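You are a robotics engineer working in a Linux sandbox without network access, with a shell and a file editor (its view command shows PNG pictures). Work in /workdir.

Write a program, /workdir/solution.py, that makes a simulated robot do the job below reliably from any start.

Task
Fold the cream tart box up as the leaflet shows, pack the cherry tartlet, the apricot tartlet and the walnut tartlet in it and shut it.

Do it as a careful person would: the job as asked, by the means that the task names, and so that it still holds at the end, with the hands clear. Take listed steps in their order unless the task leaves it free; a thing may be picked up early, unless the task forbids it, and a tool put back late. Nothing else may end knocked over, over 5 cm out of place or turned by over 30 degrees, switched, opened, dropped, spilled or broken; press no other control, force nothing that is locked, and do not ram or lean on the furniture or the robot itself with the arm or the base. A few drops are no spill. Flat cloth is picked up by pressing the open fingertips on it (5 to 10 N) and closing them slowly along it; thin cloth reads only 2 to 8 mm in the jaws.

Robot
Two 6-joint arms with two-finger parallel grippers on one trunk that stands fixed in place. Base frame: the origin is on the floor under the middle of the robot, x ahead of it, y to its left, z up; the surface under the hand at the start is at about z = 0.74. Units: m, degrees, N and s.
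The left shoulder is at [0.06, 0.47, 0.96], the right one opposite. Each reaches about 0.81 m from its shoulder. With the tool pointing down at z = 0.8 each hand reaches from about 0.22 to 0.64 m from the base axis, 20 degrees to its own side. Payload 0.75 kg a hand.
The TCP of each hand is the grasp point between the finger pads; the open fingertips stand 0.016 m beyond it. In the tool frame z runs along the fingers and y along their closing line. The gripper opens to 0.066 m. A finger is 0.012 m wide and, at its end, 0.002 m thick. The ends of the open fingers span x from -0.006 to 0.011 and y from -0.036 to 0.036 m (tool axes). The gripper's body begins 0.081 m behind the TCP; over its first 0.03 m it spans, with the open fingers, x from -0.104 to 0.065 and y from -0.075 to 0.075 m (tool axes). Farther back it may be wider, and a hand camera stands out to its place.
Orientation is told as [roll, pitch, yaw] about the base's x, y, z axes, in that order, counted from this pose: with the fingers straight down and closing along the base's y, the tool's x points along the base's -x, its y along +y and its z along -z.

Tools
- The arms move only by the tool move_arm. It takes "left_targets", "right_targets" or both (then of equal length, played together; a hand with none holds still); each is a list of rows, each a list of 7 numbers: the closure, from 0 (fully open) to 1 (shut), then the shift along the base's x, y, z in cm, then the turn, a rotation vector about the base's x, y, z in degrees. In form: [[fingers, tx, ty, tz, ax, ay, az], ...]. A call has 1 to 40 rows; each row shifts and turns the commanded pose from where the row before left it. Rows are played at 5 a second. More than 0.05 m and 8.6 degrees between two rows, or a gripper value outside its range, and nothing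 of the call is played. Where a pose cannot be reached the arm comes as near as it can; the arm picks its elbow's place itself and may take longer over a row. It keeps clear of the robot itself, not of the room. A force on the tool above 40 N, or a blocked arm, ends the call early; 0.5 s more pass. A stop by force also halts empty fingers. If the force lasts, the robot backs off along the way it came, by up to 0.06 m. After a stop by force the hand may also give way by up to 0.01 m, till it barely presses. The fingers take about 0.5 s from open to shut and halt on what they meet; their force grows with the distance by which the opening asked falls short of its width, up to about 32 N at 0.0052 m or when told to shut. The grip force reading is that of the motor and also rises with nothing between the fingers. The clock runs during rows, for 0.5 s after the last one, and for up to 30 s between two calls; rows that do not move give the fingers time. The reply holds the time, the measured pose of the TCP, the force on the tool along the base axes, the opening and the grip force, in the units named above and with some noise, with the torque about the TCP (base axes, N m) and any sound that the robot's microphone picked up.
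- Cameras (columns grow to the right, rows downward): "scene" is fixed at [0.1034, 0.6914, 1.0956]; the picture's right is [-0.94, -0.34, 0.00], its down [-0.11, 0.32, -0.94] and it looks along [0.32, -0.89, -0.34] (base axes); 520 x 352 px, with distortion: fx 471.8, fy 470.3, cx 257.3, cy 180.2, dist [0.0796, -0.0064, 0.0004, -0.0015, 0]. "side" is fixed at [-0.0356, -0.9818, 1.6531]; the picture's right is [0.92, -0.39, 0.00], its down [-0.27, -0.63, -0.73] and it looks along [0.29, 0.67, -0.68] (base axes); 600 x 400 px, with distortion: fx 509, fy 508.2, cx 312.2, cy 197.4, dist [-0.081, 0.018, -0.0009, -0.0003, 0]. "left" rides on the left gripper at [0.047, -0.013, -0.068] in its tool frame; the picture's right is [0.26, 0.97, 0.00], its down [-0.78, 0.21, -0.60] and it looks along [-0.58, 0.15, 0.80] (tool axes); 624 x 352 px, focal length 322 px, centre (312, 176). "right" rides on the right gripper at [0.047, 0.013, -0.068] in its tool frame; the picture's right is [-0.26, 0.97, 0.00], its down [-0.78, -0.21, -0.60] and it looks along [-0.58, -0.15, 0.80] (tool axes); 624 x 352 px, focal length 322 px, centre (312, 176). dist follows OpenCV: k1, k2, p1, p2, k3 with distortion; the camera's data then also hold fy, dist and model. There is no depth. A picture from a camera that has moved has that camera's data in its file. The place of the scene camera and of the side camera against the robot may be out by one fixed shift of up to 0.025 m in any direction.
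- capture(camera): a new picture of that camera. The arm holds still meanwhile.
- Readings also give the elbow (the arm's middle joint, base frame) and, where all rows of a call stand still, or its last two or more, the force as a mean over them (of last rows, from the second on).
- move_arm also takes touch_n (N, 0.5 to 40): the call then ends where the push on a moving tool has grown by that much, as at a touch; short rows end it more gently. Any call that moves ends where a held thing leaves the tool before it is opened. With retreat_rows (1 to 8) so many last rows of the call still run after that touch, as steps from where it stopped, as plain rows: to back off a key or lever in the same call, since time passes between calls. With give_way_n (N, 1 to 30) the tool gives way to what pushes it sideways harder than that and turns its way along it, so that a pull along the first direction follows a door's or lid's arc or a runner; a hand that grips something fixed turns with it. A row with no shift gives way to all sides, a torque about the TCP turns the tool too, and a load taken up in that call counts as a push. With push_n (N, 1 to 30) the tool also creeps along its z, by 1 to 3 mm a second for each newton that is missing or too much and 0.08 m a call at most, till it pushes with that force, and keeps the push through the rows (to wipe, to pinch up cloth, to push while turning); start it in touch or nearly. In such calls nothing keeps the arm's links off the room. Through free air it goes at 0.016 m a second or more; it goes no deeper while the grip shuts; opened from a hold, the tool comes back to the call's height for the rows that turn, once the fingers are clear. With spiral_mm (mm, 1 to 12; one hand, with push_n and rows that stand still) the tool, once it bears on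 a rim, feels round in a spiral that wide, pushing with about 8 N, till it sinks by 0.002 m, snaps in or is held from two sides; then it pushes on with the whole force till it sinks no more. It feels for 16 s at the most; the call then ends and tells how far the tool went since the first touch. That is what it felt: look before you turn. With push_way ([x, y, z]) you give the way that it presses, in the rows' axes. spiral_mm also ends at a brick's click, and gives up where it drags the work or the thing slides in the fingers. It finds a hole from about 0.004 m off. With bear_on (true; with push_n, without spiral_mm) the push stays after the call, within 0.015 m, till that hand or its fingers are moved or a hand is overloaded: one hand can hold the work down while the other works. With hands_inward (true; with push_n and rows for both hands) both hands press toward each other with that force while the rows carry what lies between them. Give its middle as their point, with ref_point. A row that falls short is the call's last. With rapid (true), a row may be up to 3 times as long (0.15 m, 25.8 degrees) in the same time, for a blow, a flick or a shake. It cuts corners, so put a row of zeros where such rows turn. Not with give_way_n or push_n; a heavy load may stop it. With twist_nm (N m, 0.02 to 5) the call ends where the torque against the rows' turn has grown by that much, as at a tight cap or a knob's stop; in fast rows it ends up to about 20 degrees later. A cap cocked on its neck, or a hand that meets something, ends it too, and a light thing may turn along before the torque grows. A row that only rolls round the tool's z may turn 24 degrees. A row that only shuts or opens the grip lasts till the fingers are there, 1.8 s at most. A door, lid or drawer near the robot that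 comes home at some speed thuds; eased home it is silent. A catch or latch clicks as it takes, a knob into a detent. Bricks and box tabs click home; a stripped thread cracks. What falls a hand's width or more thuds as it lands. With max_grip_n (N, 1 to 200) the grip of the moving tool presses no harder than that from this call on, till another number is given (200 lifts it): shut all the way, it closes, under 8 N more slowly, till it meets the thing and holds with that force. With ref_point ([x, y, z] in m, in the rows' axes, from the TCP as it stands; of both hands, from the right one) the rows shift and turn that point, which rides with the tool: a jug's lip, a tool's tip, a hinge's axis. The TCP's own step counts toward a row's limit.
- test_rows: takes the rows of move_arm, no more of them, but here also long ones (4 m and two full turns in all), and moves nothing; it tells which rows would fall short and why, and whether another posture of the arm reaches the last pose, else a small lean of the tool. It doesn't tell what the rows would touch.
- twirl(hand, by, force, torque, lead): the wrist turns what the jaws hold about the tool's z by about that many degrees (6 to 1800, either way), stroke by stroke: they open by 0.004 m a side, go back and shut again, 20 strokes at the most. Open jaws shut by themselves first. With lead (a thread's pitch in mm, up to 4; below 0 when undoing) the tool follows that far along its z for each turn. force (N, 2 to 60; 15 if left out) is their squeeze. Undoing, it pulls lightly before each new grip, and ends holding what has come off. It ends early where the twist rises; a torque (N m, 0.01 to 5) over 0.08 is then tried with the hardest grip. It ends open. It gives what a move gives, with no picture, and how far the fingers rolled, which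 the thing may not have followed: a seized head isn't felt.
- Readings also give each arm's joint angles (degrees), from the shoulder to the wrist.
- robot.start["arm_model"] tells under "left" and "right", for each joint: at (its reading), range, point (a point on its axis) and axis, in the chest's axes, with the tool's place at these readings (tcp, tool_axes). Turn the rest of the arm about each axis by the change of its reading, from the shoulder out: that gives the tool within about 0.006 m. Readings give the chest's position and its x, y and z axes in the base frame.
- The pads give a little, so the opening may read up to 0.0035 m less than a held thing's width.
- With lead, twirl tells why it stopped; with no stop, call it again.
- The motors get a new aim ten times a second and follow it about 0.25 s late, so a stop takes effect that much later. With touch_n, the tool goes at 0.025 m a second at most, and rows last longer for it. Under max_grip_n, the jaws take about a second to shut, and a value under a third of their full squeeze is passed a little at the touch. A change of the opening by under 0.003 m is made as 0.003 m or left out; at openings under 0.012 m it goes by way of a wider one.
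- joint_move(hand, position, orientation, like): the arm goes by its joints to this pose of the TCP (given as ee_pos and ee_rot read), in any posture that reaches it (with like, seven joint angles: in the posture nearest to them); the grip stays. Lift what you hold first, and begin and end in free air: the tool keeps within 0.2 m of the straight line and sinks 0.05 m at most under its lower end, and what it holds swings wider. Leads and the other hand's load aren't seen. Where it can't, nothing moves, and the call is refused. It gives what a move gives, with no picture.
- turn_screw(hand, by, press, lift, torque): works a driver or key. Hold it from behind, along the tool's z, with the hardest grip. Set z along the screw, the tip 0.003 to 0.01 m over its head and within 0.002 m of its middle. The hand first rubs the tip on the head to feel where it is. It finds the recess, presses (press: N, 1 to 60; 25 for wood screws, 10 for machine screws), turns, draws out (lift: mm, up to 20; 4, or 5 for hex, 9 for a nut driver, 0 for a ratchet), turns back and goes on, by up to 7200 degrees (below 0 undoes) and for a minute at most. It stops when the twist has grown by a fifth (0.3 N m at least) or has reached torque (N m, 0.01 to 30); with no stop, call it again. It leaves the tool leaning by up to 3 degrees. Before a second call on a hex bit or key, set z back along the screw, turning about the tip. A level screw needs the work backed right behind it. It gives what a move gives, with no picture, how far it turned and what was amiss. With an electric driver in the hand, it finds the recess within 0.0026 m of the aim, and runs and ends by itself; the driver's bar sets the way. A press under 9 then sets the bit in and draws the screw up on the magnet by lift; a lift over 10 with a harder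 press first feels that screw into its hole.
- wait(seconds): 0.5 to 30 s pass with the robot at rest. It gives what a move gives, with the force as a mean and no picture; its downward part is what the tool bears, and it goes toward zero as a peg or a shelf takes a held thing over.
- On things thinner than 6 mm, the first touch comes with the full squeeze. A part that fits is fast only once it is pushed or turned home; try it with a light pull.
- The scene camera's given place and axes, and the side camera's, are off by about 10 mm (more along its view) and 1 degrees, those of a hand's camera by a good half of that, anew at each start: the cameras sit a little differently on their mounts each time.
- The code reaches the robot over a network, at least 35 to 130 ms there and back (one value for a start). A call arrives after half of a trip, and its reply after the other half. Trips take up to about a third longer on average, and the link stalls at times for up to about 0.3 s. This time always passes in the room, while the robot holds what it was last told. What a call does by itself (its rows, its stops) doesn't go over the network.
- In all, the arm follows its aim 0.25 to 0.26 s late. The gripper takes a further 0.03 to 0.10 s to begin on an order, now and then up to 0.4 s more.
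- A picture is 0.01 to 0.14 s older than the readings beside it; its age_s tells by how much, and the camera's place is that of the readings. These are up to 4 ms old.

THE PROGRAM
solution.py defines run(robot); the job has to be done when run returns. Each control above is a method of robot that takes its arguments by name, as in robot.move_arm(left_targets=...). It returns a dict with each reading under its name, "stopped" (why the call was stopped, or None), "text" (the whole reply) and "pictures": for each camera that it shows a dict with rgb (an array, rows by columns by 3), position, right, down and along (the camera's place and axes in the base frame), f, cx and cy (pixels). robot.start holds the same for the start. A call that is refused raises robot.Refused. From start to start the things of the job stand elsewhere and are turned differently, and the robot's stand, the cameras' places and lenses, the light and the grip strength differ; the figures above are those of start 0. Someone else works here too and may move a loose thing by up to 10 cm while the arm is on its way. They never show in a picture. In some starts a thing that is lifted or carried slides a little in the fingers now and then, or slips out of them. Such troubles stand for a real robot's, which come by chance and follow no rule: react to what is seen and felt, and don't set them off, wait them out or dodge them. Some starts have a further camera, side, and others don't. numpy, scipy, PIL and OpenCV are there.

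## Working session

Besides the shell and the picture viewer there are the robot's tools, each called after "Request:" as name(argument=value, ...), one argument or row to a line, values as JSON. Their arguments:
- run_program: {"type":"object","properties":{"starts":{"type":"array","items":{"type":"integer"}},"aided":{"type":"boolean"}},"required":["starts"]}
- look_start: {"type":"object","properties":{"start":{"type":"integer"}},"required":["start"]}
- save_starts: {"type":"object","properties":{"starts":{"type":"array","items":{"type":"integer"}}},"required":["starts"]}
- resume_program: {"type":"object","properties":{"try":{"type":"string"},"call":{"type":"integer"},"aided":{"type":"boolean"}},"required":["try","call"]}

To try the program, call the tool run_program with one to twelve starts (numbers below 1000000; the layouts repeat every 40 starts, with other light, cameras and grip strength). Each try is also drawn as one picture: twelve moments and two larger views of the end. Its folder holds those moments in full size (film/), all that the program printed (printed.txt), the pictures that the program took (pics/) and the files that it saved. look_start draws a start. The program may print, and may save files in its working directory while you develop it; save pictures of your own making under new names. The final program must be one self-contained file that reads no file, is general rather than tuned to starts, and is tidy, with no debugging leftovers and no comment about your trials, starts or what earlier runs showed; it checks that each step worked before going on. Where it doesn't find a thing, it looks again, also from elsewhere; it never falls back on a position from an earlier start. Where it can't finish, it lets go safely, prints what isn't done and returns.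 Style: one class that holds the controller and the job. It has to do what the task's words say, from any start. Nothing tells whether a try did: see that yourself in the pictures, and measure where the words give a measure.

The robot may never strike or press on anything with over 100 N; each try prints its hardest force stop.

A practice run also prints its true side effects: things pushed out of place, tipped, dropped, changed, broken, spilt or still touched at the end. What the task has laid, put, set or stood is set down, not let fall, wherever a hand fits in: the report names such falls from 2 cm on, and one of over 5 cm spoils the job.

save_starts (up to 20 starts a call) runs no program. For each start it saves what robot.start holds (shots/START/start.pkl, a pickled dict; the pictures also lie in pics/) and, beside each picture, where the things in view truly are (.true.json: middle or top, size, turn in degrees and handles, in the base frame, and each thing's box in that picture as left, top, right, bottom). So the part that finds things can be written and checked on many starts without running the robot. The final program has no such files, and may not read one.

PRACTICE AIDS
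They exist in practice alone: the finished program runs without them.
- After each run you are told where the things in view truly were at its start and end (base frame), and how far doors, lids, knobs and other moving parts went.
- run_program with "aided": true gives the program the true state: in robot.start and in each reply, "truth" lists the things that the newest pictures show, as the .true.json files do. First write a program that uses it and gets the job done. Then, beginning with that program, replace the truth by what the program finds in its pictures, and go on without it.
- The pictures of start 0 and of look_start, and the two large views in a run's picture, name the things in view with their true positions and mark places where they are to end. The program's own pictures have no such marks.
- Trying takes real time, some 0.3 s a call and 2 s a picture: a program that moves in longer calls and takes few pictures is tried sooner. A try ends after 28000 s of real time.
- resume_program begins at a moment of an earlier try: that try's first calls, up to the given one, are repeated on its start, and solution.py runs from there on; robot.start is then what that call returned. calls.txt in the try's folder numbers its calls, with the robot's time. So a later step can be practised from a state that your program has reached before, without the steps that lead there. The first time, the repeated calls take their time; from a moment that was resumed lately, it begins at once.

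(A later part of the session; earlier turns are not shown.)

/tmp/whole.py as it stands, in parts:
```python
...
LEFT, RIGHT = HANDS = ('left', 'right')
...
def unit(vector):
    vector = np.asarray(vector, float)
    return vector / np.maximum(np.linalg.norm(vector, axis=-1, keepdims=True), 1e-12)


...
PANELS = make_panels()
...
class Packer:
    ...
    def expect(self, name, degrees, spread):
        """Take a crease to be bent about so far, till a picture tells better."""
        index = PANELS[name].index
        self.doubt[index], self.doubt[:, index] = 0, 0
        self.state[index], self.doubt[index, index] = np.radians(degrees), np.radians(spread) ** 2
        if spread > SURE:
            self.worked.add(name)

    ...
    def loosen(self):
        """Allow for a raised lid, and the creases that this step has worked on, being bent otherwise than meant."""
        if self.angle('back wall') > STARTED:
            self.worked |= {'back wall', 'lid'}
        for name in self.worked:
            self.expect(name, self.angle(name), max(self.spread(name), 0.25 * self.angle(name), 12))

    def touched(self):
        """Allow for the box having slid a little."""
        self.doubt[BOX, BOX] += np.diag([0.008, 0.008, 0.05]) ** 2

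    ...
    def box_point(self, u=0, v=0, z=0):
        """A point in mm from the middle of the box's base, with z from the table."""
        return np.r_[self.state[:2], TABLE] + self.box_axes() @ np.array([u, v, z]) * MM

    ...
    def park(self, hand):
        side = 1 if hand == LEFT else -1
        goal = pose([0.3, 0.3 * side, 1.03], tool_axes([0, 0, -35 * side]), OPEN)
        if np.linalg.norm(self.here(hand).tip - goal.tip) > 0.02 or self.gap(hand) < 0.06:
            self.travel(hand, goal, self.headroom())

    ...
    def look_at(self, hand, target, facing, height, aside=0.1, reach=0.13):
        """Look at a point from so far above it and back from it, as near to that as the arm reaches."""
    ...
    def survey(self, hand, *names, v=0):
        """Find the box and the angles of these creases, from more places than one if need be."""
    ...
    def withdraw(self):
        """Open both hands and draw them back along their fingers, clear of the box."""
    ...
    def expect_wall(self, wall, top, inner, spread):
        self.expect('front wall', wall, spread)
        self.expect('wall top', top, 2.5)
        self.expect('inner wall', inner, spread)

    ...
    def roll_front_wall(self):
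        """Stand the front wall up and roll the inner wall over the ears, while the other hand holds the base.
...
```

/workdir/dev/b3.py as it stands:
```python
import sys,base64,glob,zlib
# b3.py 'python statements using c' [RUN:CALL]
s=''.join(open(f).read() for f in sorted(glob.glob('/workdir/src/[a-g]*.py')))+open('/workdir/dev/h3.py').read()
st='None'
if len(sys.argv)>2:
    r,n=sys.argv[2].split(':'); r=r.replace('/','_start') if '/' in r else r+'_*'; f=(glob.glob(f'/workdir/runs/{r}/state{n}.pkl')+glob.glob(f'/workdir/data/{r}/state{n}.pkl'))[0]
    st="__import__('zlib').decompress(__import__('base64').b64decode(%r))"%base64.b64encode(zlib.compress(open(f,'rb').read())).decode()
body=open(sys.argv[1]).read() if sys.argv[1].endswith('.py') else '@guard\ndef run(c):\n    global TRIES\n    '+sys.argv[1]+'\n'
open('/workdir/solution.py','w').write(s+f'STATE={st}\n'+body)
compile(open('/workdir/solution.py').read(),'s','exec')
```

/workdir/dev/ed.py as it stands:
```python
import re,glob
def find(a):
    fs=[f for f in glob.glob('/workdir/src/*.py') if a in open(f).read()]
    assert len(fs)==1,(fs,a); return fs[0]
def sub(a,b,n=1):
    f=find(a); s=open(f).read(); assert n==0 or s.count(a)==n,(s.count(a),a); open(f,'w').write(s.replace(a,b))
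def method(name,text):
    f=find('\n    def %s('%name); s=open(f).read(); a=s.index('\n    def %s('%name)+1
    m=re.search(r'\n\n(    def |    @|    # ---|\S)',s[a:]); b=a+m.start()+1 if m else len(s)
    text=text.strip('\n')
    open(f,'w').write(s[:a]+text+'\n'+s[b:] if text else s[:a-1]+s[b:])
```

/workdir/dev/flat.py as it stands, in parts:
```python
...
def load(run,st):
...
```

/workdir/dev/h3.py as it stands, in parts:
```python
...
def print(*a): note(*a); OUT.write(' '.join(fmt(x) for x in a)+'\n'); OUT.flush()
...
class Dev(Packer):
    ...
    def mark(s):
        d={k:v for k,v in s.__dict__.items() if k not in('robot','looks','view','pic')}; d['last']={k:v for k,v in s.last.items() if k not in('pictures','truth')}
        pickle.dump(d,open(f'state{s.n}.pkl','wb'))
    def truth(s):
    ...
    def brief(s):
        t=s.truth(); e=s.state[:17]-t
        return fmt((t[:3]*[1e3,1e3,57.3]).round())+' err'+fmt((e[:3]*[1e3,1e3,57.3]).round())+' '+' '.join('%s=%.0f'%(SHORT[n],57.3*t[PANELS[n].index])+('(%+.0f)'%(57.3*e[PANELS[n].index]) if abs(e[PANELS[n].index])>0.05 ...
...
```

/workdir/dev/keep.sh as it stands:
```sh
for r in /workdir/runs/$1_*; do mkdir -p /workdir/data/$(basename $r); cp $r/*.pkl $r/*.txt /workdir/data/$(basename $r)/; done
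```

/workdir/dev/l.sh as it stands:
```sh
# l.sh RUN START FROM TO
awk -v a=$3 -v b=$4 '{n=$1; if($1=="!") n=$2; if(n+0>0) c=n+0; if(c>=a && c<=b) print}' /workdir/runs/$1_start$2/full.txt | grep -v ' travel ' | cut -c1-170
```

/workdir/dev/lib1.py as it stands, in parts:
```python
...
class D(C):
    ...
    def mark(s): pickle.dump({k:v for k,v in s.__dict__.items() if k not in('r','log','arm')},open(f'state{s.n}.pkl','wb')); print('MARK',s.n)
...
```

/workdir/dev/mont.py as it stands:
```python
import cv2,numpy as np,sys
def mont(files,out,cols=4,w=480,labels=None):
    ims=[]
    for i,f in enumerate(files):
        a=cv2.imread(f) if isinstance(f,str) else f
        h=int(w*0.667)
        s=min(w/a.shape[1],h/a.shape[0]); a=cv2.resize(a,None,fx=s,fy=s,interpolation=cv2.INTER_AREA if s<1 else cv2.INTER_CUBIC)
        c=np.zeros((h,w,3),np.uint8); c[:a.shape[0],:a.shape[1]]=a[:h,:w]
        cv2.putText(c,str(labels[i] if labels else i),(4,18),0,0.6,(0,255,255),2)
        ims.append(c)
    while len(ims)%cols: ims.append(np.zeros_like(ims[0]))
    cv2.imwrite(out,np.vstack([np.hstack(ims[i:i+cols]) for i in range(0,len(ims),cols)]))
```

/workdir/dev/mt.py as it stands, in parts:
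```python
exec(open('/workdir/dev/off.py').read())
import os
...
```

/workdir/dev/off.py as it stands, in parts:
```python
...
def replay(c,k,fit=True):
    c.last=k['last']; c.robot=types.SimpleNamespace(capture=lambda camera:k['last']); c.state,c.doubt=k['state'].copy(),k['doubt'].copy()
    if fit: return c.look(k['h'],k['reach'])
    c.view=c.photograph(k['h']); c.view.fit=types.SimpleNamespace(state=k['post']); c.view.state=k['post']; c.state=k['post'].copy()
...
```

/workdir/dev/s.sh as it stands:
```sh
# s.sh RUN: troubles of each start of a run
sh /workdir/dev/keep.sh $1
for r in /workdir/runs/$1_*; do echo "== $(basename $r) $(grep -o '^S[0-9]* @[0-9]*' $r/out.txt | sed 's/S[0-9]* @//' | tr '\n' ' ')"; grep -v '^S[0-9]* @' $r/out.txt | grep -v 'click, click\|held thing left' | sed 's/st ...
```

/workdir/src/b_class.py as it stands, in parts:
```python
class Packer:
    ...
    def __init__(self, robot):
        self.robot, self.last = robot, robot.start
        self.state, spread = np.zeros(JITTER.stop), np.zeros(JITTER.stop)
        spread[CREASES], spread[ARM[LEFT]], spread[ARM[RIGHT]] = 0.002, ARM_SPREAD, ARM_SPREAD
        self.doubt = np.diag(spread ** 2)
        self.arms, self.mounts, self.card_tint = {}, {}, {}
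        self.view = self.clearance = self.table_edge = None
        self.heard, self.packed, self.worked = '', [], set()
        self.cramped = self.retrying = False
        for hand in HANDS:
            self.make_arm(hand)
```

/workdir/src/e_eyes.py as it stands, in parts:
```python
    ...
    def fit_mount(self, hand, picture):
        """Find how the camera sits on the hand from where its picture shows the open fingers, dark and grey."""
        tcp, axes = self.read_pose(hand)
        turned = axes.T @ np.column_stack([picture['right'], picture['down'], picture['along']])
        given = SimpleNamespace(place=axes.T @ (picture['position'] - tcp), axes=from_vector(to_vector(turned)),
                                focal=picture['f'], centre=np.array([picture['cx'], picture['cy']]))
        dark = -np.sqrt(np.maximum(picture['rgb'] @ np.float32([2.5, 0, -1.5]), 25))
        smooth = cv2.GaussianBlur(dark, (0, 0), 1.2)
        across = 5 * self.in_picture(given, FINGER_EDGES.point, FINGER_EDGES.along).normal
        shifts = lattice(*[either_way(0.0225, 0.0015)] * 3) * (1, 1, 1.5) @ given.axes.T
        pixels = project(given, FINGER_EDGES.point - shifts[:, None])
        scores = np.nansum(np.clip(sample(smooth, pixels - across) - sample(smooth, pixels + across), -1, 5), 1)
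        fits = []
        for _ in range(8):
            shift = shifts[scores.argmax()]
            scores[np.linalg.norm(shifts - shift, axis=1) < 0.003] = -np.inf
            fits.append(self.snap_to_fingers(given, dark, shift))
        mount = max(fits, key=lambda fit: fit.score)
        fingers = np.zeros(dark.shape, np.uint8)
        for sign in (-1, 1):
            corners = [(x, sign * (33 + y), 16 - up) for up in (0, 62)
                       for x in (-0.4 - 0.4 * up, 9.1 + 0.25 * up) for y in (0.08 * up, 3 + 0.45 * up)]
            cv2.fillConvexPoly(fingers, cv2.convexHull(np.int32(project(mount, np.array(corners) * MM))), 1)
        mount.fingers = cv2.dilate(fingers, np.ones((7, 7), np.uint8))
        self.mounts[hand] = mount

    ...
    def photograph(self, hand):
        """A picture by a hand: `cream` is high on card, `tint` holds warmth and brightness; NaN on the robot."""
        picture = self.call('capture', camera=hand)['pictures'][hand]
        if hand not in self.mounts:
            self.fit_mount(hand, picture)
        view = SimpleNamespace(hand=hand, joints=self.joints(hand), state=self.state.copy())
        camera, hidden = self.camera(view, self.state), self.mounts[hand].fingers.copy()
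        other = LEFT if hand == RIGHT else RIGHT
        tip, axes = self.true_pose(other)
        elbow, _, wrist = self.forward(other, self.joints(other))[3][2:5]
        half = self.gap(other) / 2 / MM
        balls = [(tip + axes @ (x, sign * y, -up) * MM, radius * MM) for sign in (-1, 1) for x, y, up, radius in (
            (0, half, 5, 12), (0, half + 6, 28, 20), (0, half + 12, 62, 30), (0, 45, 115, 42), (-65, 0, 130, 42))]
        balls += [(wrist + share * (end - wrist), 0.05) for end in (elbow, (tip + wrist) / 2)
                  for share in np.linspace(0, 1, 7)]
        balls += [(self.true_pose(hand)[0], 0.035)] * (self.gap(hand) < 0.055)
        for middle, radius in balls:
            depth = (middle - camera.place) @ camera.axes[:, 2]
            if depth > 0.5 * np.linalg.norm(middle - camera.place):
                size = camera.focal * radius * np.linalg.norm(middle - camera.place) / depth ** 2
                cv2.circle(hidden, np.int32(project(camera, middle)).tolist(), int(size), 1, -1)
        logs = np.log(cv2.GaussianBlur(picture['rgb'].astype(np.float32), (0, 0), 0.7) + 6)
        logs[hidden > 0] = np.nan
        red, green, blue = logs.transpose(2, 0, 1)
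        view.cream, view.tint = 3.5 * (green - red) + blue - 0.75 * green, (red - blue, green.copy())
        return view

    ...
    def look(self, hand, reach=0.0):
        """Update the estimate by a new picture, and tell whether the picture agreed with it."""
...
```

```bash
cd /workdir; cat > /tmp/e.py <<'E'
from ed import *
sub('''        """Find how the camera sits on the hand from where its picture shows the open fingers, dark and grey."""
''','''        """Find how the camera sits on the hand from the open fingers: what is dark in all its pictures so far."""
''')
sub('''        dark = -np.sqrt(np.maximum(picture['rgb'] @ np.float32([2.5, 0, -1.5]), 25))
''','''        self.brightest[hand] = np.maximum(self.brightest[hand], picture['rgb'])
        dark = -np.sqrt(np.maximum(self.brightest[hand] @ np.float32([2.5, 0, -1.5]), 25))
''')
sub('''        if hand not in self.mounts:
            self.fit_mount''','''        if hand not in self.mounts or (self.mounts[hand].score < 0.9 and self.clearance is None):
            self.fit_mount''')
sub('''        self.view = self.clearance''','''        self.brightest = {hand: robot.start['pictures'][hand]['rgb'] for hand in HANDS}
        self.view = self.clearance''')
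E
PYTHONPATH=dev python3 /tmp/e.py; sed -i "s/if k not in('robot','looks','view','pic')/if k not in('robot','looks','view','pic','brightest')/" dev/h3.py; python3 -c "
import pickle,glob
print({(tuple(sorted(p:=pickle.load(open(f,'rb'))['pictures'])),str(p['left']['rgb'].dtype),type(p['left']['rgb']).__name__) for f in glob.glob('/workdir/shots/*/start.pkl')})"; python3 dev/b3.py 'c.job()'
```

```text
{(('left', 'right', 'scene', 'side'), 'uint8', 'ndarray')}
```

Request:
run_program(
  starts=[250,284,258],
  aided=true,
)

```text
start 250: the program ran to its end; ended at 904 s after 375 calls; force stops 0; side effects: none; picture: runs/108_start250/film.png
truly, at the start (base frame, m): cream tart box middle [0.294, -0.063, 0.741], turned -166.0 degrees; cherry tartlet middle [0.354, 0.398, 0.754], turned -171.0 degrees; cream tart box inside top [0.294, -0.064, 0.743], turned -166.0 degrees; apricot tartlet middle [0.362, 0.316, 0.754], turned -131.0 degrees; walnut tartlet middle [0.371, 0.235, 0.754], turned -91.0 degrees; cream tart box front wall middle [0.266, 0.051, 0.741], turned to -0.0 degrees (shut 90.0, open 0.0); cream tart box wall top middle [0.26, 0.079, 0.741], turned to -0.0 degrees (shut 90.0, open 0.0); cream tart box inner wall middle [0.253, 0.106, 0.741], turned to 0.0 degrees (shut 90.0, open 0.0); cream tart box left front ear middle [0.385, 0.08, 0.741], turned to -0.0 degrees (shut 90.0, open 0.0); cream tart box left side middle [0.413, -0.034, 0.741], turned to 0.0 degrees (shut 90.0, open 0.0); cream tart box right front ear middle [0.147, 0.023, 0.741], turned to -0.0 degrees (shut 90.0, open 0.0); cream tart box right side middle [0.174, -0.091, 0.741], turned to 0.0 degrees (shut 90.0, open 0.0); cream tart box back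 wall middle [0.321, -0.176, 0.741], turned to -0.0 degrees (shut 90.0, open 0.0); cream tart box left back ear middle [0.44, -0.147, 0.741], turned to 0.0 degrees (shut 90.0, open 0.0); cream tart box right back ear middle [0.202, -0.204, 0.741], turned to 0.0 degrees (shut 90.0, open 0.0); black baking tray middle [0.362, 0.316, 0.746], turned -171.0 degrees
truly, at the end (base frame, m): cream tart box middle [0.336, -0.06, 0.741], turned -177.0 degrees; cherry tartlet middle [0.329, -0.024, 0.752], turned -143.0 degrees; cream tart box inside top [0.336, -0.061, 0.743], turned -177.0 degrees; apricot tartlet middle [0.294, -0.081, 0.752], turned -106.0 degrees; walnut tartlet middle [0.371, -0.073, 0.752], turned -61.0 degrees; black baking tray middle [0.362, 0.316, 0.746], turned -171.0 degrees; cream tart box back wall middle [0.34, -0.152, 0.767], turned to 88.7 degrees (shut 90.0, open 0.0); cream tart box left back ear middle [0.41, -0.144, 0.767], turned to 91.2 degrees (shut 90.0, open 0.0); cream tart box lid middle [0.336, -0.066, 0.788], turned to 93.5 degrees (shut 90.0, open 0.0); cream tart box right lid wing middle [0.242, -0.068, 0.769], turned to 87.9 degrees (shut 90.0, open 0.0); cream tart box right side middle [0.238, -0.064, 0.767], turned to 89.6 degrees (shut 90.0, open 0.0); cream tart box wall top middle [0.331, 0.029, 0.792], turned to 83.2 degrees (shut 90.0, open 0.0); cream tart box left lid wing middle [0.429, -0.059, 0.769], turned to 87.9 degrees (shut 90.0, open 0.0); cream tart box front wall middle [0.331, 0.032, 0.767], turned to 89.5 degrees (shut 90.0, open 0.0); cream tart box left side middle [0.433, -0.055, 0.767], turned to 89.6 degrees (shut 90.0, open 0.0); cream tart box inner wall middle [0.332, 0.025, 0.768], turned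 to 95.9 degrees (shut 90.0, open 0.0)
truly, parts that move: cream tart box front wall turns from 90 (shut) to 0 (open) degrees: -0 at the start, -0.8 to 90.6 on the way, 89.5 at the end; cream tart box wall top turns from 90 (shut) to 0 (open) degrees: -0 at the start, -0.2 to 102.2 on the way, 83.2 at the end; cream tart box inner wall turns from 90 (shut) to 0 (open) degrees: 0 at the start, 0 to 109.5 on the way, 95.9 at the end; cream tart box left front ear turns from 90 (shut) to 0 (open) degrees: -0 at the start, -1.8 to 146.9 on the way, 89.6 at the end; cream tart box left side turns from 90 (shut) to 0 (open) degrees: 0 at the start, 0 to 135.7 on the way, 89.6 at the end; cream tart box right front ear turns from 90 (shut) to 0 (open) degrees: -0 at the start, -1.2 to 146.3 on the way, 89.6 at the end; cream tart box right side turns from 90 (shut) to 0 (open) degrees: 0 at the start, 0 to 135.1 on the way, 89.6 at the end; cream tart box back wall turns from 90 (shut) to 0 (open) degrees: -0 at the start, -1.7 to 90.5 on the way, 88.7 at the end

start 284: the program ran to its end; ended at 940 s after 374 calls; force stops 0; side effects: none; picture: runs/108_start284/film.png
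truly, at the start (base frame, m): cream tart box middle [0.335, -0.226, 0.741], turned -178.0 degrees; cherry tartlet middle [0.405, 0.057, 0.754], turned -30.0 degrees; cream tart box inside top [0.335, -0.228, 0.743], turned -178.0 degrees; apricot tartlet middle [0.449, 0.126, 0.754], turned 10.0 degrees; walnut tartlet middle [0.492, 0.196, 0.754], turned 50.0 degrees; black baking tray middle [0.449, 0.126, 0.746], turned -30.0 degrees; cream tart box front wall middle [0.331, -0.109, 0.741], turned to -0.0 degrees (shut 90.0, open 0.0); cream tart box left side middle [0.457, -0.222, 0.741], turned to 0.0 degrees (shut 90.0, open 0.0); cream tart box wall top middle [0.33, -0.081, 0.741], turned to -0.0 degrees (shut 90.0, open 0.0); cream tart box left front ear middle [0.453, -0.104, 0.741], turned to -0.0 degrees (shut 90.0, open 0.0); cream tart box inner wall middle [0.329, -0.053, 0.741], turned to 0.0 degrees (shut 90.0, open 0.0); cream tart box back wall middle [0.339, -0.343, 0.741], turned to -0.0 degrees (shut 90.0, open 0.0); cream tart box right side middle [0.212, -0.23, 0.741], turned to 0.0 degrees (shut 90.0, open 0.0); cream tart box right front ear middle [0.208, -0.113, 0.741], turned to -0.0 degrees (shut 90.0, open 0.0); cream tart box left back ear middle [0.461, -0.338, 0.741], turned to 0.0 degrees (shut 90.0, open 0.0); tart box leaflet middle [0.64, -0.326, 0.873], turned -101.0 degrees
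truly, at the end (base frame, m): cream tart box middle [0.312, -0.112, 0.741], turned -172.0 degrees; cherry tartlet middle [0.303, -0.072, 0.752], turned -49.0 degrees; cream tart box inside top [0.313, -0.114, 0.743], turned -172.0 degrees; apricot tartlet middle [0.35, -0.121, 0.752], turned -12.0 degrees; walnut tartlet middle [0.275, -0.139, 0.752], turned 12.0 degrees; cream tart box back wall middle [0.326, -0.204, 0.767], turned to 88.3 degrees (shut 90.0, open 0.0); cream tart box right back ear middle [0.256, -0.209, 0.767], turned to 90.7 degrees (shut 90.0, open 0.0); cream tart box left back ear middle [0.394, -0.189, 0.767], turned to 90.7 degrees (shut 90.0, open 0.0); cream tart box lid middle [0.313, -0.119, 0.788], turned to 93.8 degrees (shut 90.0, open 0.0); cream tart box right lid wing middle [0.22, -0.129, 0.769], turned to 87.9 degrees (shut 90.0, open 0.0); cream tart box right side middle [0.216, -0.126, 0.767], turned to 89.6 degrees (shut 90.0, open 0.0); cream tart box left lid wing middle [0.406, -0.103, 0.769], turned to 87.9 degrees (shut 90.0, open 0.0); cream tart box left side middle [0.409, -0.098, 0.767], turned to 89.6 degrees (shut 90.0, open 0.0); cream tart box wall top middle [0.3, -0.025, 0.792], turned to 82.7 degrees (shut 90.0, open 0.0); black baking tray middle [0.449, 0.126, 0.746], turned -30.0 degrees; cream tart box lid flap middle [0.301, -0.033, 0.764], turned to 86.1 degrees (shut 90.0, open 0.0)
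truly, parts that move: cream tart box front wall turns from 90 (shut) to 0 (open) degrees: -0 at the start, -0.9 to 90.4 on the way, 89.5 at the end; cream tart box left side turns from 90 (shut) to 0 (open) degrees: 0 at the start, 0 to 136.7 on the way, 89.6 at the end; cream tart box wall top turns from 90 (shut) to 0 (open) degrees: -0 at the start, -0.2 to 95.7 on the way, 82.7 at the end; cream tart box left front ear turns from 90 (shut) to 0 (open) degrees: -0 at the start, -3.1 to 146.8 on the way, 89.6 at the end; cream tart box inner wall turns from 90 (shut) to 0 (open) degrees: 0 at the start, 0 to 109.1 on the way, 96.4 at the end; cream tart box back wall turns from 90 (shut) to 0 (open) degrees: -0 at the start, -0.8 to 90.5 on the way, 88.3 at the end; cream tart box right side turns from 90 (shut) to 0 (open) degrees: 0 at the start, 0 to 135.2 on the way, 89.6 at the end; cream tart box right front ear turns from 90 (shut) to 0 (open) degrees: -0 at the start, -2.7 to 146.4 on the way, 89.6 at the end

start 258: the program ran to its end; ended at 963 s after 402 calls; force stops 0; side effects: none; picture: runs/108_start258/film.png
truly, at the start (base frame, m): cream tart box middle [0.344, -0.158, 0.741], turned 174.0 degrees; cherry tartlet middle [0.459, 0.255, 0.754], turned 164.0 degrees; cream tart box inside top [0.344, -0.159, 0.743], turned 174.0 degrees; apricot tartlet middle [0.433, 0.177, 0.754], turned -156.0 degrees; walnut tartlet middle [0.407, 0.099, 0.754], turned -116.0 degrees; cream tart box inner wall middle [0.362, 0.015, 0.741], turned to 0.0 degrees (shut 90.0, open 0.0); black baking tray middle [0.433, 0.177, 0.746], turned 164.0 degrees; cream tart box wall top middle [0.359, -0.013, 0.741], turned to -0.0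 degrees (shut 90.0, open 0.0); cream tart box front wall middle [0.356, -0.041, 0.741], turned to -0.0 degrees (shut 90.0, open 0.0); cream tart box right side middle [0.222, -0.145, 0.741], turned to 0.0 degrees (shut 90.0, open 0.0); cream tart box left side middle [0.466, -0.17, 0.741], turned to 0.0 degrees (shut 90.0, open 0.0); cream tart box right front ear middle [0.234, -0.028, 0.741], turned to -0.0 degrees (shut 90.0, open 0.0); cream tart box back wall middle [0.332, -0.274, 0.741], turned to -0.0 degrees (shut 90.0, open 0.0); cream tart box left front ear middle [0.478, -0.053, 0.741], turned to -0.0 degrees (shut 90.0, open 0.0); cream tart box right back ear middle [0.21, -0.26, 0.741], turned to 0.0 degrees (shut 90.0, open 0.0); cream tart box left back ear middle [0.454, -0.286, 0.741], turned to 0.0 degrees (shut 90.0, open 0.0)
truly, at the end (base frame, m): cream tart box middle [0.336, -0.062, 0.741], turned -175.0 degrees; cherry tartlet middle [0.297, -0.085, 0.752], turned -172.0 degrees; cream tart box inside top [0.336, -0.064, 0.743], turned -175.0 degrees; apricot tartlet middle [0.372, -0.07, 0.752], turned -125.0 degrees; walnut tartlet middle [0.327, -0.023, 0.752], turned -129.0 degrees; cream tart box right back ear middle [0.275, -0.157, 0.767], turned to 90.0 degrees (shut 90.0, open 0.0); cream tart box back wall middle [0.345, -0.155, 0.767], turned to 87.8 degrees (shut 90.0, open 0.0); cream tart box left back ear middle [0.414, -0.144, 0.767], turned to 90.0 degrees (shut 90.0, open 0.0); cream tart box lid middle [0.336, -0.069, 0.788], turned to 94.4 degrees (shut 90.0, open 0.0); black baking tray middle [0.433, 0.177, 0.746], turned 164.0 degrees; cream tart box right lid wing middle [0.243, -0.076, 0.769], turned to 87.9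 degrees (shut 90.0, open 0.0); cream tart box right side middle [0.239, -0.072, 0.767], turned to 89.6 degrees (shut 90.0, open 0.0); cream tart box wall top middle [0.327, 0.026, 0.792], turned to 83.3 degrees (shut 90.0, open 0.0); cream tart box left lid wing middle [0.43, -0.058, 0.769], turned to 87.9 degrees (shut 90.0, open 0.0); cream tart box front wall middle [0.327, 0.029, 0.767], turned to 89.5 degrees (shut 90.0, open 0.0); cream tart box left side middle [0.433, -0.053, 0.767], turned to 89.6 degrees (shut 90.0, open 0.0)
truly, parts that move: cream tart box inner wall turns from 90 (shut) to 0 (open) degrees: 0 at the start, 0 to 109.1 on the way, 95.8 at the end; cream tart box wall top turns from 90 (shut) to 0 (open) degrees: -0 at the start, -0.2 to 96.8 on the way, 83.3 at the end; cream tart box front wall turns from 90 (shut) to 0 (open) degrees: -0 at the start, -1.4 to 91 on the way, 89.5 at the end; cream tart box right side turns from 90 (shut) to 0 (open) degrees: 0 at the start, -0.1 to 135.1 on the way, 89.6 at the end; cream tart box left side turns from 90 (shut) to 0 (open) degrees: 0 at the start, 0 to 135.8 on the way, 89.6 at the end; cream tart box right front ear turns from 90 (shut) to 0 (open) degrees: -0 at the start, -2.7 to 146.3 on the way, 89.6 at the end; cream tart box back wall turns from 90 (shut) to 0 (open) degrees: -0 at the start, -0.9 to 90.5 on the way, 87.8 at the end; cream tart box left front ear turns from 90 (shut) to 0 (open) degrees: -0 at the start, -1.9 to 146 on the way, 89.6 at the end
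```

```bash
cd /workdir; sh dev/s.sh 108
```

```text
== 108_start250 17 50 77 102 127 146 158 188 238 261 271 283 295 314 332 348 
END @375 t904 [ LID=94
== 108_start258 17 65 123 148 173 192 213 252 261 283 293 305 317 332 352 375 
> raise the far side: the ear slipped from the fingertips.
> raise the near side: the ear slipped from the fingertips.
> raise the near side: the ear slipped from the fingertips.
END @402 t963 [ LID=94
== 108_start284 17 59 85 109 134 153 174 227 237 259 269 279 291 309 326 347 
  ! 21   ["right hand out of reach, approached as far as the arm can: row 10 (row 10: the arm would meet the robot's body; short b
> raise the far side: an arm fell short.
  ! 22   ["right hand out of reach, approached as far as the arm can: row 1 (row 1: the arm would meet the robot's body; short by 
END @374 t940 [ LID=94
```

```bash
cd /workdir; sh dev/l.sh 108 250 166 238 | grep -v 'come_down\|settle\|lift_off\|hold_down' | cut -c1-130
cat > dev/q1.py <<'E'
@guard
def run(c):
    go=c.go
    for variant in (1,2,3):
        count=[0]
        def faulty(hand,*way,**kw):
            st=[f.name for f in traceback.extract_stack()]
            if variant==1 and st[-2]=='roll_front_wall' and kw.get('hold')==4: raise RuntimeError('inj')
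            if st[-2]=='lock_wall':
                count[0]+=1
                if count[0]=={2:1,3:5}.get(variant): raise RuntimeError('inj')
            go(hand,*way,**kw)
        c.go=faulty; c.worked=set(); c.stage=variant; c.retrying=variant>1
        try: c.roll_front_wall()
        except RuntimeError as e: print(e)
        c.withdraw(); c.mark(); print('V',variant,c.n); c.loosen(); c.survey(RIGHT,*c.worked); print(c.n,c.brief())
        for n in ('front wall','wall top','inner wall'): c.expect(n,57.3*c.truth()[PANELS[n].index],2)
        for hand in (RIGHT,LEFT):
            ahead=-Y if hand==LEFT else Y
            for facing,height,aside in ((ahead, 0.28, 0.12), (X, 0.3, 0.1), (X,0.16,0.16), (unit(ahead + X), 0.25, 0.2)):
                c.look_at(hand,c.box_point(0,70),facing,height,aside)
            c.park(hand)
        print(c.n,c.brief())
E
python3 dev/b3.py dev/q1.py 108/250:158
```

```text
166 LOOK l  99/141 [1.3 -3.2 -1.1] FW+2~1
167 roll_fron l [1 140 42] e [1 1 2] F [-3 3 3] g 66.0 | [-1 3 1]   
168 roll_fron l [0 130 23] e [0 1 -1] F [-2 3 3] g 66.0 | [-1 3 1]   
169 roll_fron l [2 108 25] e [2 -1 -1] F [-2 4 1] g 66.0 | [-1 3 1]  FW=12 
170 roll_fron l [-1 78 68] e [-1 0 -2] F [-2 7 3] g 66.0 | [-1 3 1]  FW=83 ffe=90 nfe=90 
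  ! 171 stopped in row 15 (left hand): the held thing left the tool; the commanded pose is now the  
173 roll_fron l [2 77 20] e [2 -1 2] F [-2 4 4] g 34.8 | [0 3 1]  FW=88 WT=90 IW=49 fs=90 ns=89 OF31
  ! 175 stopped in row 3 (left hand): the held thing left the tool; the commanded pose is now the   
177 roll_fron l [3 82 20] e [3 -4 4] F [-2 5 6] g 18.9 | [0 3 1]  WT=96 IW=64 
178 lock_wall l [3 82 21] e [3 -4 -1] F [-1 3 -1] g 18.9 | [0 3 1]   
179 lock_wall l [1 83 22] e [1 -3 -4] F [4 -7 -10] g 18.6 | [-1 4 1]  WT=93 IW=67 
180 lock_wall l [1 84 26] e [1 -2 -5] F [5 -9 -11] g 17.4 | [-1 4 1] 2 WT=88 IW=76 BW=2 
181 lock_wall l [2 85 22] e [2 -3 2] F [1 -4 7] g 16.8 | [-1 4 1]  WT=85 IW=80 BW=0 
182 lock_wall l [2 80 12] e [2 -1 2] F [-4 9 6] g 26.1 | [-1 4 1]  WT=90 IW=68 
183 lock_wall l [3 89 12] e [3 1 3] F [-3 9 7] g 8.1 | [-1 4 1]  FW=90 WT=71 IW=110 
184 lock_wall l [1 89 70] e [1 1 -1] F [0 -1 -3] g 30.3 | [0 4 1]   
188 LOOK l  199/226 [0.4 -4.6 -0.5] WT+11~2 IW-10~2 ffe-3~3 nfe-3~3
S7 @188 t475 [309 -113 1] err[0 -5 -1] FW=90 WT=70(+11) IW=108(-10) fs=88 ffe=90 ns=88 nfe=90
190 LOOK l  134/174 [1.2 -4.4 -0.5] WT+11~2 IW-10~2 ffe-3~3 nfe-3~3
192 press_tab l [-1 88 54] e [-1 2 0] F [-1 0 16] g 65.4 | [-1 4 0]   
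193 press_tab l [-1 88 54] e [-1 2 0] F [-5 5 22] g 65.1 | [-1 4 0]  WT=69 
194 press_tab l [-1 88 55] e [-1 2 1] F [1 -3 22] g 65.7 | [-1 4 0]  IW=108 
197 LOOK l  133/154 [1.7 -5.3 -0.5] WT+11~2 IW-10~2 ffe-3~3 nfe-3~3
201 press_tab l [40 89 55] e [0 3 1] F [-5 6 15] g 65.4 | [-2 5 1]   
202 press_tab l [40 88 54] e [0 2 0] F [-5 9 21] g 65.4 | [-2 4 1]   
203 press_tab l [40 89 55] e [0 3 1] F [2 -3 18] g 65.7 | [-2 4 1]   
206 LOOK l  135/179 [2.2 -4 -0.5] WT+11~2 IW-10~2 ffe-3~3 nfe-3~3
209 press_tab l [-40 87 54] e [0 1 0] F [0 -2 14] g 65.7 | [-2 4 1]   
210 press_tab l [-41 87 54] e [-1 1 0] F [-1 3 20] g 65.7 | [-2 4 1]   
211 press_tab l [-40 87 55] e [0 1 1] F [1 -4 36] g 65.7 | [-2 4 1]   
214 LOOK r  34/35 [0.4 -4.3 -0.6] WT+11~2 IW-9~2 ffe-3~3 nfe-3~3
220 LOOK l  27/27 [1 -5 -0.6] WT+11~2 IW-9~2 ffe-3~3 nfe-3~3
221 take_fron l [-1 89 26] e [-1 1 0] F [0 -1 2] g 39.9 | [-1 5 1]   
222 grip_card l [-1 89 25] e [-1 1 -1] F [1 -1 8] g 8.1 | [-1 5 1]  WT=71 IW=109 
223 lock_wall l [-1 89 25] e [-1 1 5] F [-7 14 8] g 8.1 | [-1 5 1]   
224 lock_wall l [1 84 10] e [1 -1 0] F [-3 6 2] g 19.2 | [-1 5 1]   
225 lock_wall l [2 89 9] e [2 1 0] F [-3 9 2] g 8.1 | [0 4 1]  WT=74 IW=107 
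226 lock_wall l [1 86 73] e [1 -2 1] F [-1 -1 -3] g 30.3 | [0 3 1]  WT=76 IW=103 
230 LOOK l  144/177 [0.8 -4.4 -0.4] WT+4~2 IW-4~2 ffe-3~3 nfe-3~3
  ! 235  click, click 
235 press_tab l [-1 88 53] e [-1 2 -1] F [-1 2 13] g 65.7 | [-1 4 1]  WT=82 IW=98 
236 press_tab l [-1 87 53] e [-1 1 -1] F [-5 5 21] g 65.4 | [-1 4 1]   
237 press_tab l [-1 89 53] e [-1 3 -1] F [1 -6 20] g 65.4 | [-1 4 1]  WT=84 IW=95 
S8 @238 t556 [312 -118 1] err[1 -3 -1] WT=84 IW=95
```

Request:
resume_program(
  try="108_start250",
  call=158,
  aided=true,
)

```text
start 250: the program crashed; ended at 458 s after 18 calls; force stops 0; side effects: none; picture: runs/109_start250/film.png
truly, at the start (base frame, m): cream tart box middle [0.294, -0.063, 0.741], turned -166.0 degrees; cherry tartlet middle [0.354, 0.398, 0.754], turned -171.0 degrees; cream tart box inside top [0.294, -0.064, 0.743], turned -166.0 degrees; apricot tartlet middle [0.362, 0.316, 0.754], turned -131.0 degrees; walnut tartlet middle [0.371, 0.235, 0.754], turned -91.0 degrees; cream tart box front wall middle [0.266, 0.051, 0.741], turned to -0.0 degrees (shut 90.0, open 0.0); cream tart box wall top middle [0.26, 0.079, 0.741], turned to -0.0 degrees (shut 90.0, open 0.0); cream tart box inner wall middle [0.253, 0.106, 0.741], turned to 0.0 degrees (shut 90.0, open 0.0); cream tart box left front ear middle [0.385, 0.08, 0.741], turned to -0.0 degrees (shut 90.0, open 0.0); cream tart box left side middle [0.413, -0.034, 0.741], turned to 0.0 degrees (shut 90.0, open 0.0); cream tart box right front ear middle [0.147, 0.023, 0.741], turned to -0.0 degrees (shut 90.0, open 0.0); cream tart box right side middle [0.174, -0.091, 0.741], turned to 0.0 degrees (shut 90.0, open 0.0); cream tart box back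 wall middle [0.321, -0.176, 0.741], turned to -0.0 degrees (shut 90.0, open 0.0); cream tart box left back ear middle [0.44, -0.147, 0.741], turned to 0.0 degrees (shut 90.0, open 0.0); cream tart box right back ear middle [0.202, -0.204, 0.741], turned to 0.0 degrees (shut 90.0, open 0.0); black baking tray middle [0.362, 0.316, 0.746], turned -171.0 degrees
truly, at the end (base frame, m): cream tart box middle [0.31, -0.115, 0.742], turned -179.0 degrees; cherry tartlet middle [0.354, 0.398, 0.754], turned -171.0 degrees; cream tart box inside top [0.31, -0.116, 0.743], turned -179.0 degrees; apricot tartlet middle [0.362, 0.316, 0.754], turned -131.0 degrees; walnut tartlet middle [0.371, 0.235, 0.754], turned -91.0 degrees; cream tart box right back ear middle [0.237, -0.206, 0.771], turned to 86.7 degrees (shut 90.0, open 0.0); cream tart box left back ear middle [0.386, -0.203, 0.771], turned to 86.9 degrees (shut 90.0, open 0.0); cream tart box lid middle [0.314, -0.343, 0.742], turned to -0.0 degrees (shut 90.0, open 0.0); black baking tray middle [0.362, 0.316, 0.746], turned -171.0 degrees; cream tart box back wall middle [0.312, -0.232, 0.742], turned to 0.0 degrees (shut 90.0, open 0.0); cream tart box left lid wing middle [0.426, -0.345, 0.742], turned to 0.4 degrees (shut 90.0, open 0.0); cream tart box lid flap middle [0.315, -0.45, 0.742], turned to 0.0 degrees (shut 90.0, open 0.0); cream tart box right side middle [0.208, -0.116, 0.766], turned to 80.0 degrees (shut 90.0, open 0.0); cream tart box left side middle [0.412, -0.113, 0.766], turned to 80.4 degrees (shut 90.0, open 0.0); cream tart box inner wall middle [0.309, -0.011, 0.803], turned to 28.3 degrees (shut 90.0, open 0.0); cream tart box right front ear middle [0.236, -0.026, 0.771], turned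 to 86.2 degrees (shut 90.0, open 0.0)
truly, parts that move: cream tart box front wall turns from 90 (shut) to 0 (open) degrees: -0 at the start, -0.8 to 87.7 on the way, 49.4 at the end; cream tart box wall top turns from 90 (shut) to 0 (open) degrees: -0 at the start, -0.2 to 102.2 on the way, 59.7 at the end; cream tart box inner wall turns from 90 (shut) to 0 (open) degrees: 0 at the start, 0 to 52.4 on the way, 28.3 at the end; cream tart box left front ear turns from 90 (shut) to 0 (open) degrees: -0 at the start, -1.8 to 146.9 on the way, 86.3 at the end; cream tart box left side turns from 90 (shut) to 0 (open) degrees: 0 at the start, 0 to 135.7 on the way, 80.4 at the end; cream tart box right front ear turns from 90 (shut) to 0 (open) degrees: -0 at the start, -1.2 to 146.3 on the way, 86.2 at the end; cream tart box right side turns from 90 (shut) to 0 (open) degrees: 0 at the start, 0 to 135.1 on the way, 80 at the end; cream tart box back wall turns from 90 (shut) to 0 (open) degrees: -0 at the start, -1.7 to 1.5 on the way, 0 at the end
Traceback (most recent call last):
  File "solution.py", line 1703, in run
    c.save()
    ~~~~~~^^
  File "solution.py", line 1688, in save
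    pickle.dump(dict(looks=s.looks,arms=s.arms,mounts=s.mounts,clearance=s.clearance,tint=s.card_tint,state=s.state),open('looks.pkl','wb')); s.mark()
                                                                                                                                              ~~~~~~^^
  File "solution.py", line 1658, in mark
    pickle.dump(d,open(f'state{s.n}.pkl','wb'))
    ~~~~~~~~~~~^^^^^^^^^^^^^^^^^^^^^^^^^^^^^^^^
AttributeError: Can't get local object 'run.<locals>.faulty'
```

```bash
cd /workdir; sh dev/s.sh 109 200
```

```text
== 109_start250 
inj
Traceback (most recent call last):
  File "solution.py", line 1700, in run
    try: f(c)
         ~^^^
  File "solution.py", line 1721, in run
    c.withdraw(); c.mark(); print('V',variant,c.n); c.loosen(); c.survey(RIGHT,*c.worked); print(c.n,c.brief())
                  ~~~~~~^^
  File "solution.py", line 1658, in mark
    pickle.dump(d,open(f'state{s.n}.pkl','wb'))
    ~~~~~~~~~~~^^^^^^^^^^^^^^^^^^^^^^^^^^^^^^^^
AttributeError: Can't get local object 'run.<locals>.faulty'
```

```bash
cd /workdir; sed -i "s/'pic','brightest')/'pic','brightest','go')/" dev/h3.py; python3 dev/b3.py dev/q1.py 108/250:158
```

```text
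(no output)
```

Request:
resume_program(
  try="108_start250",
  call=158,
  aided=true,
)

```text
start 250: the program ran to its end; ended at 725 s after 139 calls; force stops 0; side effects: none; picture: runs/110_start250/film.png
truly, at the start (base frame, m): cream tart box middle [0.294, -0.063, 0.741], turned -166.0 degrees; cherry tartlet middle [0.354, 0.398, 0.754], turned -171.0 degrees; cream tart box inside top [0.294, -0.064, 0.743], turned -166.0 degrees; apricot tartlet middle [0.362, 0.316, 0.754], turned -131.0 degrees; walnut tartlet middle [0.371, 0.235, 0.754], turned -91.0 degrees; cream tart box front wall middle [0.266, 0.051, 0.741], turned to -0.0 degrees (shut 90.0, open 0.0); cream tart box wall top middle [0.26, 0.079, 0.741], turned to -0.0 degrees (shut 90.0, open 0.0); cream tart box inner wall middle [0.253, 0.106, 0.741], turned to 0.0 degrees (shut 90.0, open 0.0); cream tart box left front ear middle [0.385, 0.08, 0.741], turned to -0.0 degrees (shut 90.0, open 0.0); cream tart box left side middle [0.413, -0.034, 0.741], turned to 0.0 degrees (shut 90.0, open 0.0); cream tart box right front ear middle [0.147, 0.023, 0.741], turned to -0.0 degrees (shut 90.0, open 0.0); cream tart box right side middle [0.174, -0.091, 0.741], turned to 0.0 degrees (shut 90.0, open 0.0); cream tart box back wall middle [0.321, -0.176, 0.741], turned to -0.0 degrees (shut 90.0, open 0.0); cream tart box left back ear middle [0.44, -0.147, 0.741], turned to 0.0 degrees (shut 90.0, open 0.0); cream tart box right back ear middle [0.202, -0.204, 0.741], turned to 0.0 degrees (shut 90.0, open 0.0); black baking tray middle [0.362, 0.316, 0.746], turned -171.0 degrees
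truly, at the end (base frame, m): cream tart box middle [0.311, -0.123, 0.741], turned -179.0 degrees; cherry tartlet middle [0.354, 0.398, 0.754], turned -171.0 degrees; cream tart box inside top [0.311, -0.124, 0.743], turned -179.0 degrees; apricot tartlet middle [0.362, 0.316, 0.754], turned -131.0 degrees; walnut tartlet middle [0.371, 0.235, 0.754], turned -91.0 degrees; cream tart box right back ear middle [0.243, -0.214, 0.767], turned to 86.6 degrees (shut 90.0, open 0.0); cream tart box left back ear middle [0.383, -0.211, 0.767], turned to 86.8 degrees (shut 90.0, open 0.0); cream tart box lid middle [0.316, -0.351, 0.742], turned to -0.0 degrees (shut 90.0, open 0.0); cream tart box back wall middle [0.314, -0.239, 0.742], turned to 0.0 degrees (shut 90.0, open 0.0); black baking tray middle [0.362, 0.316, 0.746], turned -171.0 degrees; cream tart box left lid wing middle [0.429, -0.351, 0.742], turned to 0.4 degrees (shut 90.0, open 0.0); cream tart box right side middle [0.213, -0.125, 0.767], turned to 88.3 degrees (shut 90.0, open 0.0); cream tart box lid flap middle [0.319, -0.458, 0.742], turned to 0.0 degrees (shut 90.0, open 0.0); cream tart box left side middle [0.409, -0.12, 0.767], turned to 88.3 degrees (shut 90.0, open 0.0); cream tart box wall top middle [0.309, -0.034, 0.793], turned to 69.7 degrees (shut 90.0, open 0.0); cream tart box inner wall middle [0.309, -0.038, 0.769], turned to 108.5 degrees (shut 90.0, open 0.0)
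truly, parts that move: cream tart box front wall turns from 90 (shut) to 0 (open) degrees: -0 at the start, -0 to 89.9 on the way, 89.8 at the end; cream tart box wall top turns from 90 (shut) to 0 (open) degrees: -0 at the start, -0 to 94.9 on the way, 69.7 at the end; cream tart box inner wall turns from 90 (shut) to 0 (open) degrees: 0 at the start, 0 to 109.1 on the way, 108.5 at the end; cream tart box left front ear turns from 90 (shut) to 0 (open) degrees: -0 at the start, -0 to 98 on the way, 89.6 at the end; cream tart box left side turns from 90 (shut) to 0 (open) degrees: 0 at the start, 0 to 89.9 on the way, 88.3 at the end; cream tart box right front ear turns from 90 (shut) to 0 (open) degrees: -0 at the start, -0 to 99.4 on the way, 89.6 at the end; cream tart box right side turns from 90 (shut) to 0 (open) degrees: 0 at the start, 0 to 89.9 on the way, 88.3 at the end; cream tart box back wall turns from 90 (shut) to 0 (open) degrees: -0 at the start, -0.1 to 0.3 on the way, 0 at the end
```

```bash
cd /workdir; sh dev/s.sh 110 200
```

```text
== 110_start250 
inj
V 1 178
186 [309 -116 1] err[3 -2 -1] FW=50 WT=60(+12) IW=28(+34)
204 [309 -116 1] err[2 -2 -1] FW=50 WT=60 IW=28
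inj
V 2 223
229 [310 -119 1] err[1 -3 -1] FW=51(-6) WT=60(+22) IW=34(-13)
247 [310 -119 1] err[2 -2 -1] FW=51 WT=60 IW=34
inj
V 3 271
279 [311 -123 1] err[2 -2 -1] FW=90 WT=70(+5) IW=109(-5) fs=88 ffe=90(-3) ns=88 nfe=90(-3)
297 [311 -123 1] err[1 -5 -1] FW=90 WT=70 IW=109 fs=88 ffe=90(-3) ns=88 nfe=90(-3)
```

```bash
cd /workdir; cat > dev/hy.py <<'E'
exec(open('/workdir/dev/off.py').read())
c,K=load(sys.argv[1])
for k in K:
    if not k['reach']: continue
    replay(c,k,False); out=[]
    for hyp in ((50,60,35,10),(90,77,102,2.5)):
        c.state,c.doubt=k['state'].copy(),k['doubt'].copy(); c.touched(); c.expect_wall(*hyp)
        for n in ('far side','near side'): c.expect(n,85,2.8)
        c.look(k['h'],0); f=c.view.fit; out.append((f.score,'%d/%d %s'%(f.found.sum(),f.sought.sum(),np.degrees(f.state[3:6]).round())))
    print(k['n'],k['h'][0],np.degrees(k['truth'][3:6]).round(),'%+.0f'%(out[0][0]-out[1][0]),out[0][1],out[1][1])
E
python3 dev/hy.py 110/250
```

```text
180 r [50. 60. 28.] +35 253/256 [53. 60. 26.] 174/183 [ 74.  77. 102.]
182 r [50. 60. 28.] +24 291/344 [51. 59. 29.] 265/341 [ 81.  78. 103.]
184 r [50. 60. 28.] +23 225/263 [53. 60. 26.] 172/214 [ 71.  77. 102.]
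186 r [50. 60. 28.] +39 260/277 [52. 59. 27.] 181/210 [ 85.  79. 102.]
188 r [50. 60. 28.] +54 193/203 [52. 60. 27.] 80/107 [ 90.  77. 102.]
190 r [50. 60. 28.] +64 288/348 [50. 60. 30.] 178/270 [ 90.  78. 103.]
192 r [50. 60. 28.] +54 193/327 [52. 51. 38.] 55/189 [ 90.  77. 102.]
194 r [50. 60. 28.] +42 251/284 [53. 59. 26.] 142/173 [ 82.  77. 102.]
197 l [50. 60. 28.] +60 225/243 [50. 60. 32.] 166/245 [ 90.  77. 102.]
199 l [50. 60. 28.] +93 152/159 [53. 60. 28.] 60/161 [ 87.  77. 102.]
201 l [50. 60. 28.] +57 230/252 [51. 59. 30.] 105/138 [ 91.  77. 102.]
203 l [50. 60. 28.] +43 117/180 [51. 60. 29.] 73/177 [ 90.  77. 102.]
225 r [50. 60. 34.] +40 230/241 [53. 60. 33.] 128/136 [ 86.  77. 102.]
227 r [50. 60. 34.] +29 291/343 [51. 59. 36.] 247/318 [ 98.  78. 103.]
229 r [50. 60. 34.] +42 235/263 [54. 60. 31.] 147/188 [ 84.  77. 102.]
231 r [50. 60. 34.] +30 167/176 [53. 60. 33.] 105/125 [ 90.  78. 103.]
233 r [50. 60. 34.] +73 284/343 [51. 60. 36.] 187/303 [ 89.  77. 102.]
235 r [50. 60. 34.] +56 207/324 [44. 60. 48.] 74/196 [ 91.  77. 102.]
237 r [50. 60. 34.] +30 242/268 [53. 60. 33.] 178/212 [ 90.  78. 103.]
240 l [50. 60. 34.] +59 224/244 [51. 60. 35.] 164/242 [ 90.  77. 102.]
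242 l [50. 60. 34.] +98 119/128 [54. 60. 33.] 58/188 [ 90.  78. 103.]
244 l [50. 60. 34.] +96 208/232 [52. 58. 36.] 66/154 [ 91.  77. 102.]
246 l [50. 60. 34.] +25 107/169 [50. 60. 38.] 79/161 [ 90.  77. 102.]
273 r [ 90.  70. 108.] -72 122/245 [53. 60. 37.] 127/133 [ 90.  77. 102.]
275 r [ 90.  70. 108.] -5 265/287 [90. 60. 36.] 273/295 [ 90.  77. 102.]
277 r [ 90.  70. 108.] -50 159/261 [53. 60. 37.] 162/183 [ 90.  77. 102.]
279 r [ 90.  70. 108.] -2 140/150 [90. 60. 35.] 140/150 [ 90.  77. 102.]
281 r [ 90.  70. 108.] -68 60/160 [55. 60. 36.] 82/84 [ 90.  77. 102.]
283 r [ 90.  70. 108.] -4 281/308 [90. 60. 35.] 283/308 [ 90.  77. 102.]
285 r [ 90.  70. 108.] -85 85/227 [57. 60. 37.] 148/193 [ 90.  77. 102.]
287 r [ 90.  70. 108.] -19 128/162 [90. 60. 28.] 159/186 [ 90.  76. 101.]
290 l [ 90.  70. 108.] +7 248/287 [68. 60. 34.] 207/231 [ 90.  77. 102.]
292 l [ 90.  70. 108.] +3 137/148 [90. 60. 35.] 132/147 [ 91.  77. 102.]
294 l [ 90.  70. 108.] -3 133/156 [91. 61. 47.] 127/144 [ 91.  77. 102.]
296 l [ 90.  70. 108.] -7 96/168 [70. 60. 39.] 92/151 [ 89.  77. 102.]
```

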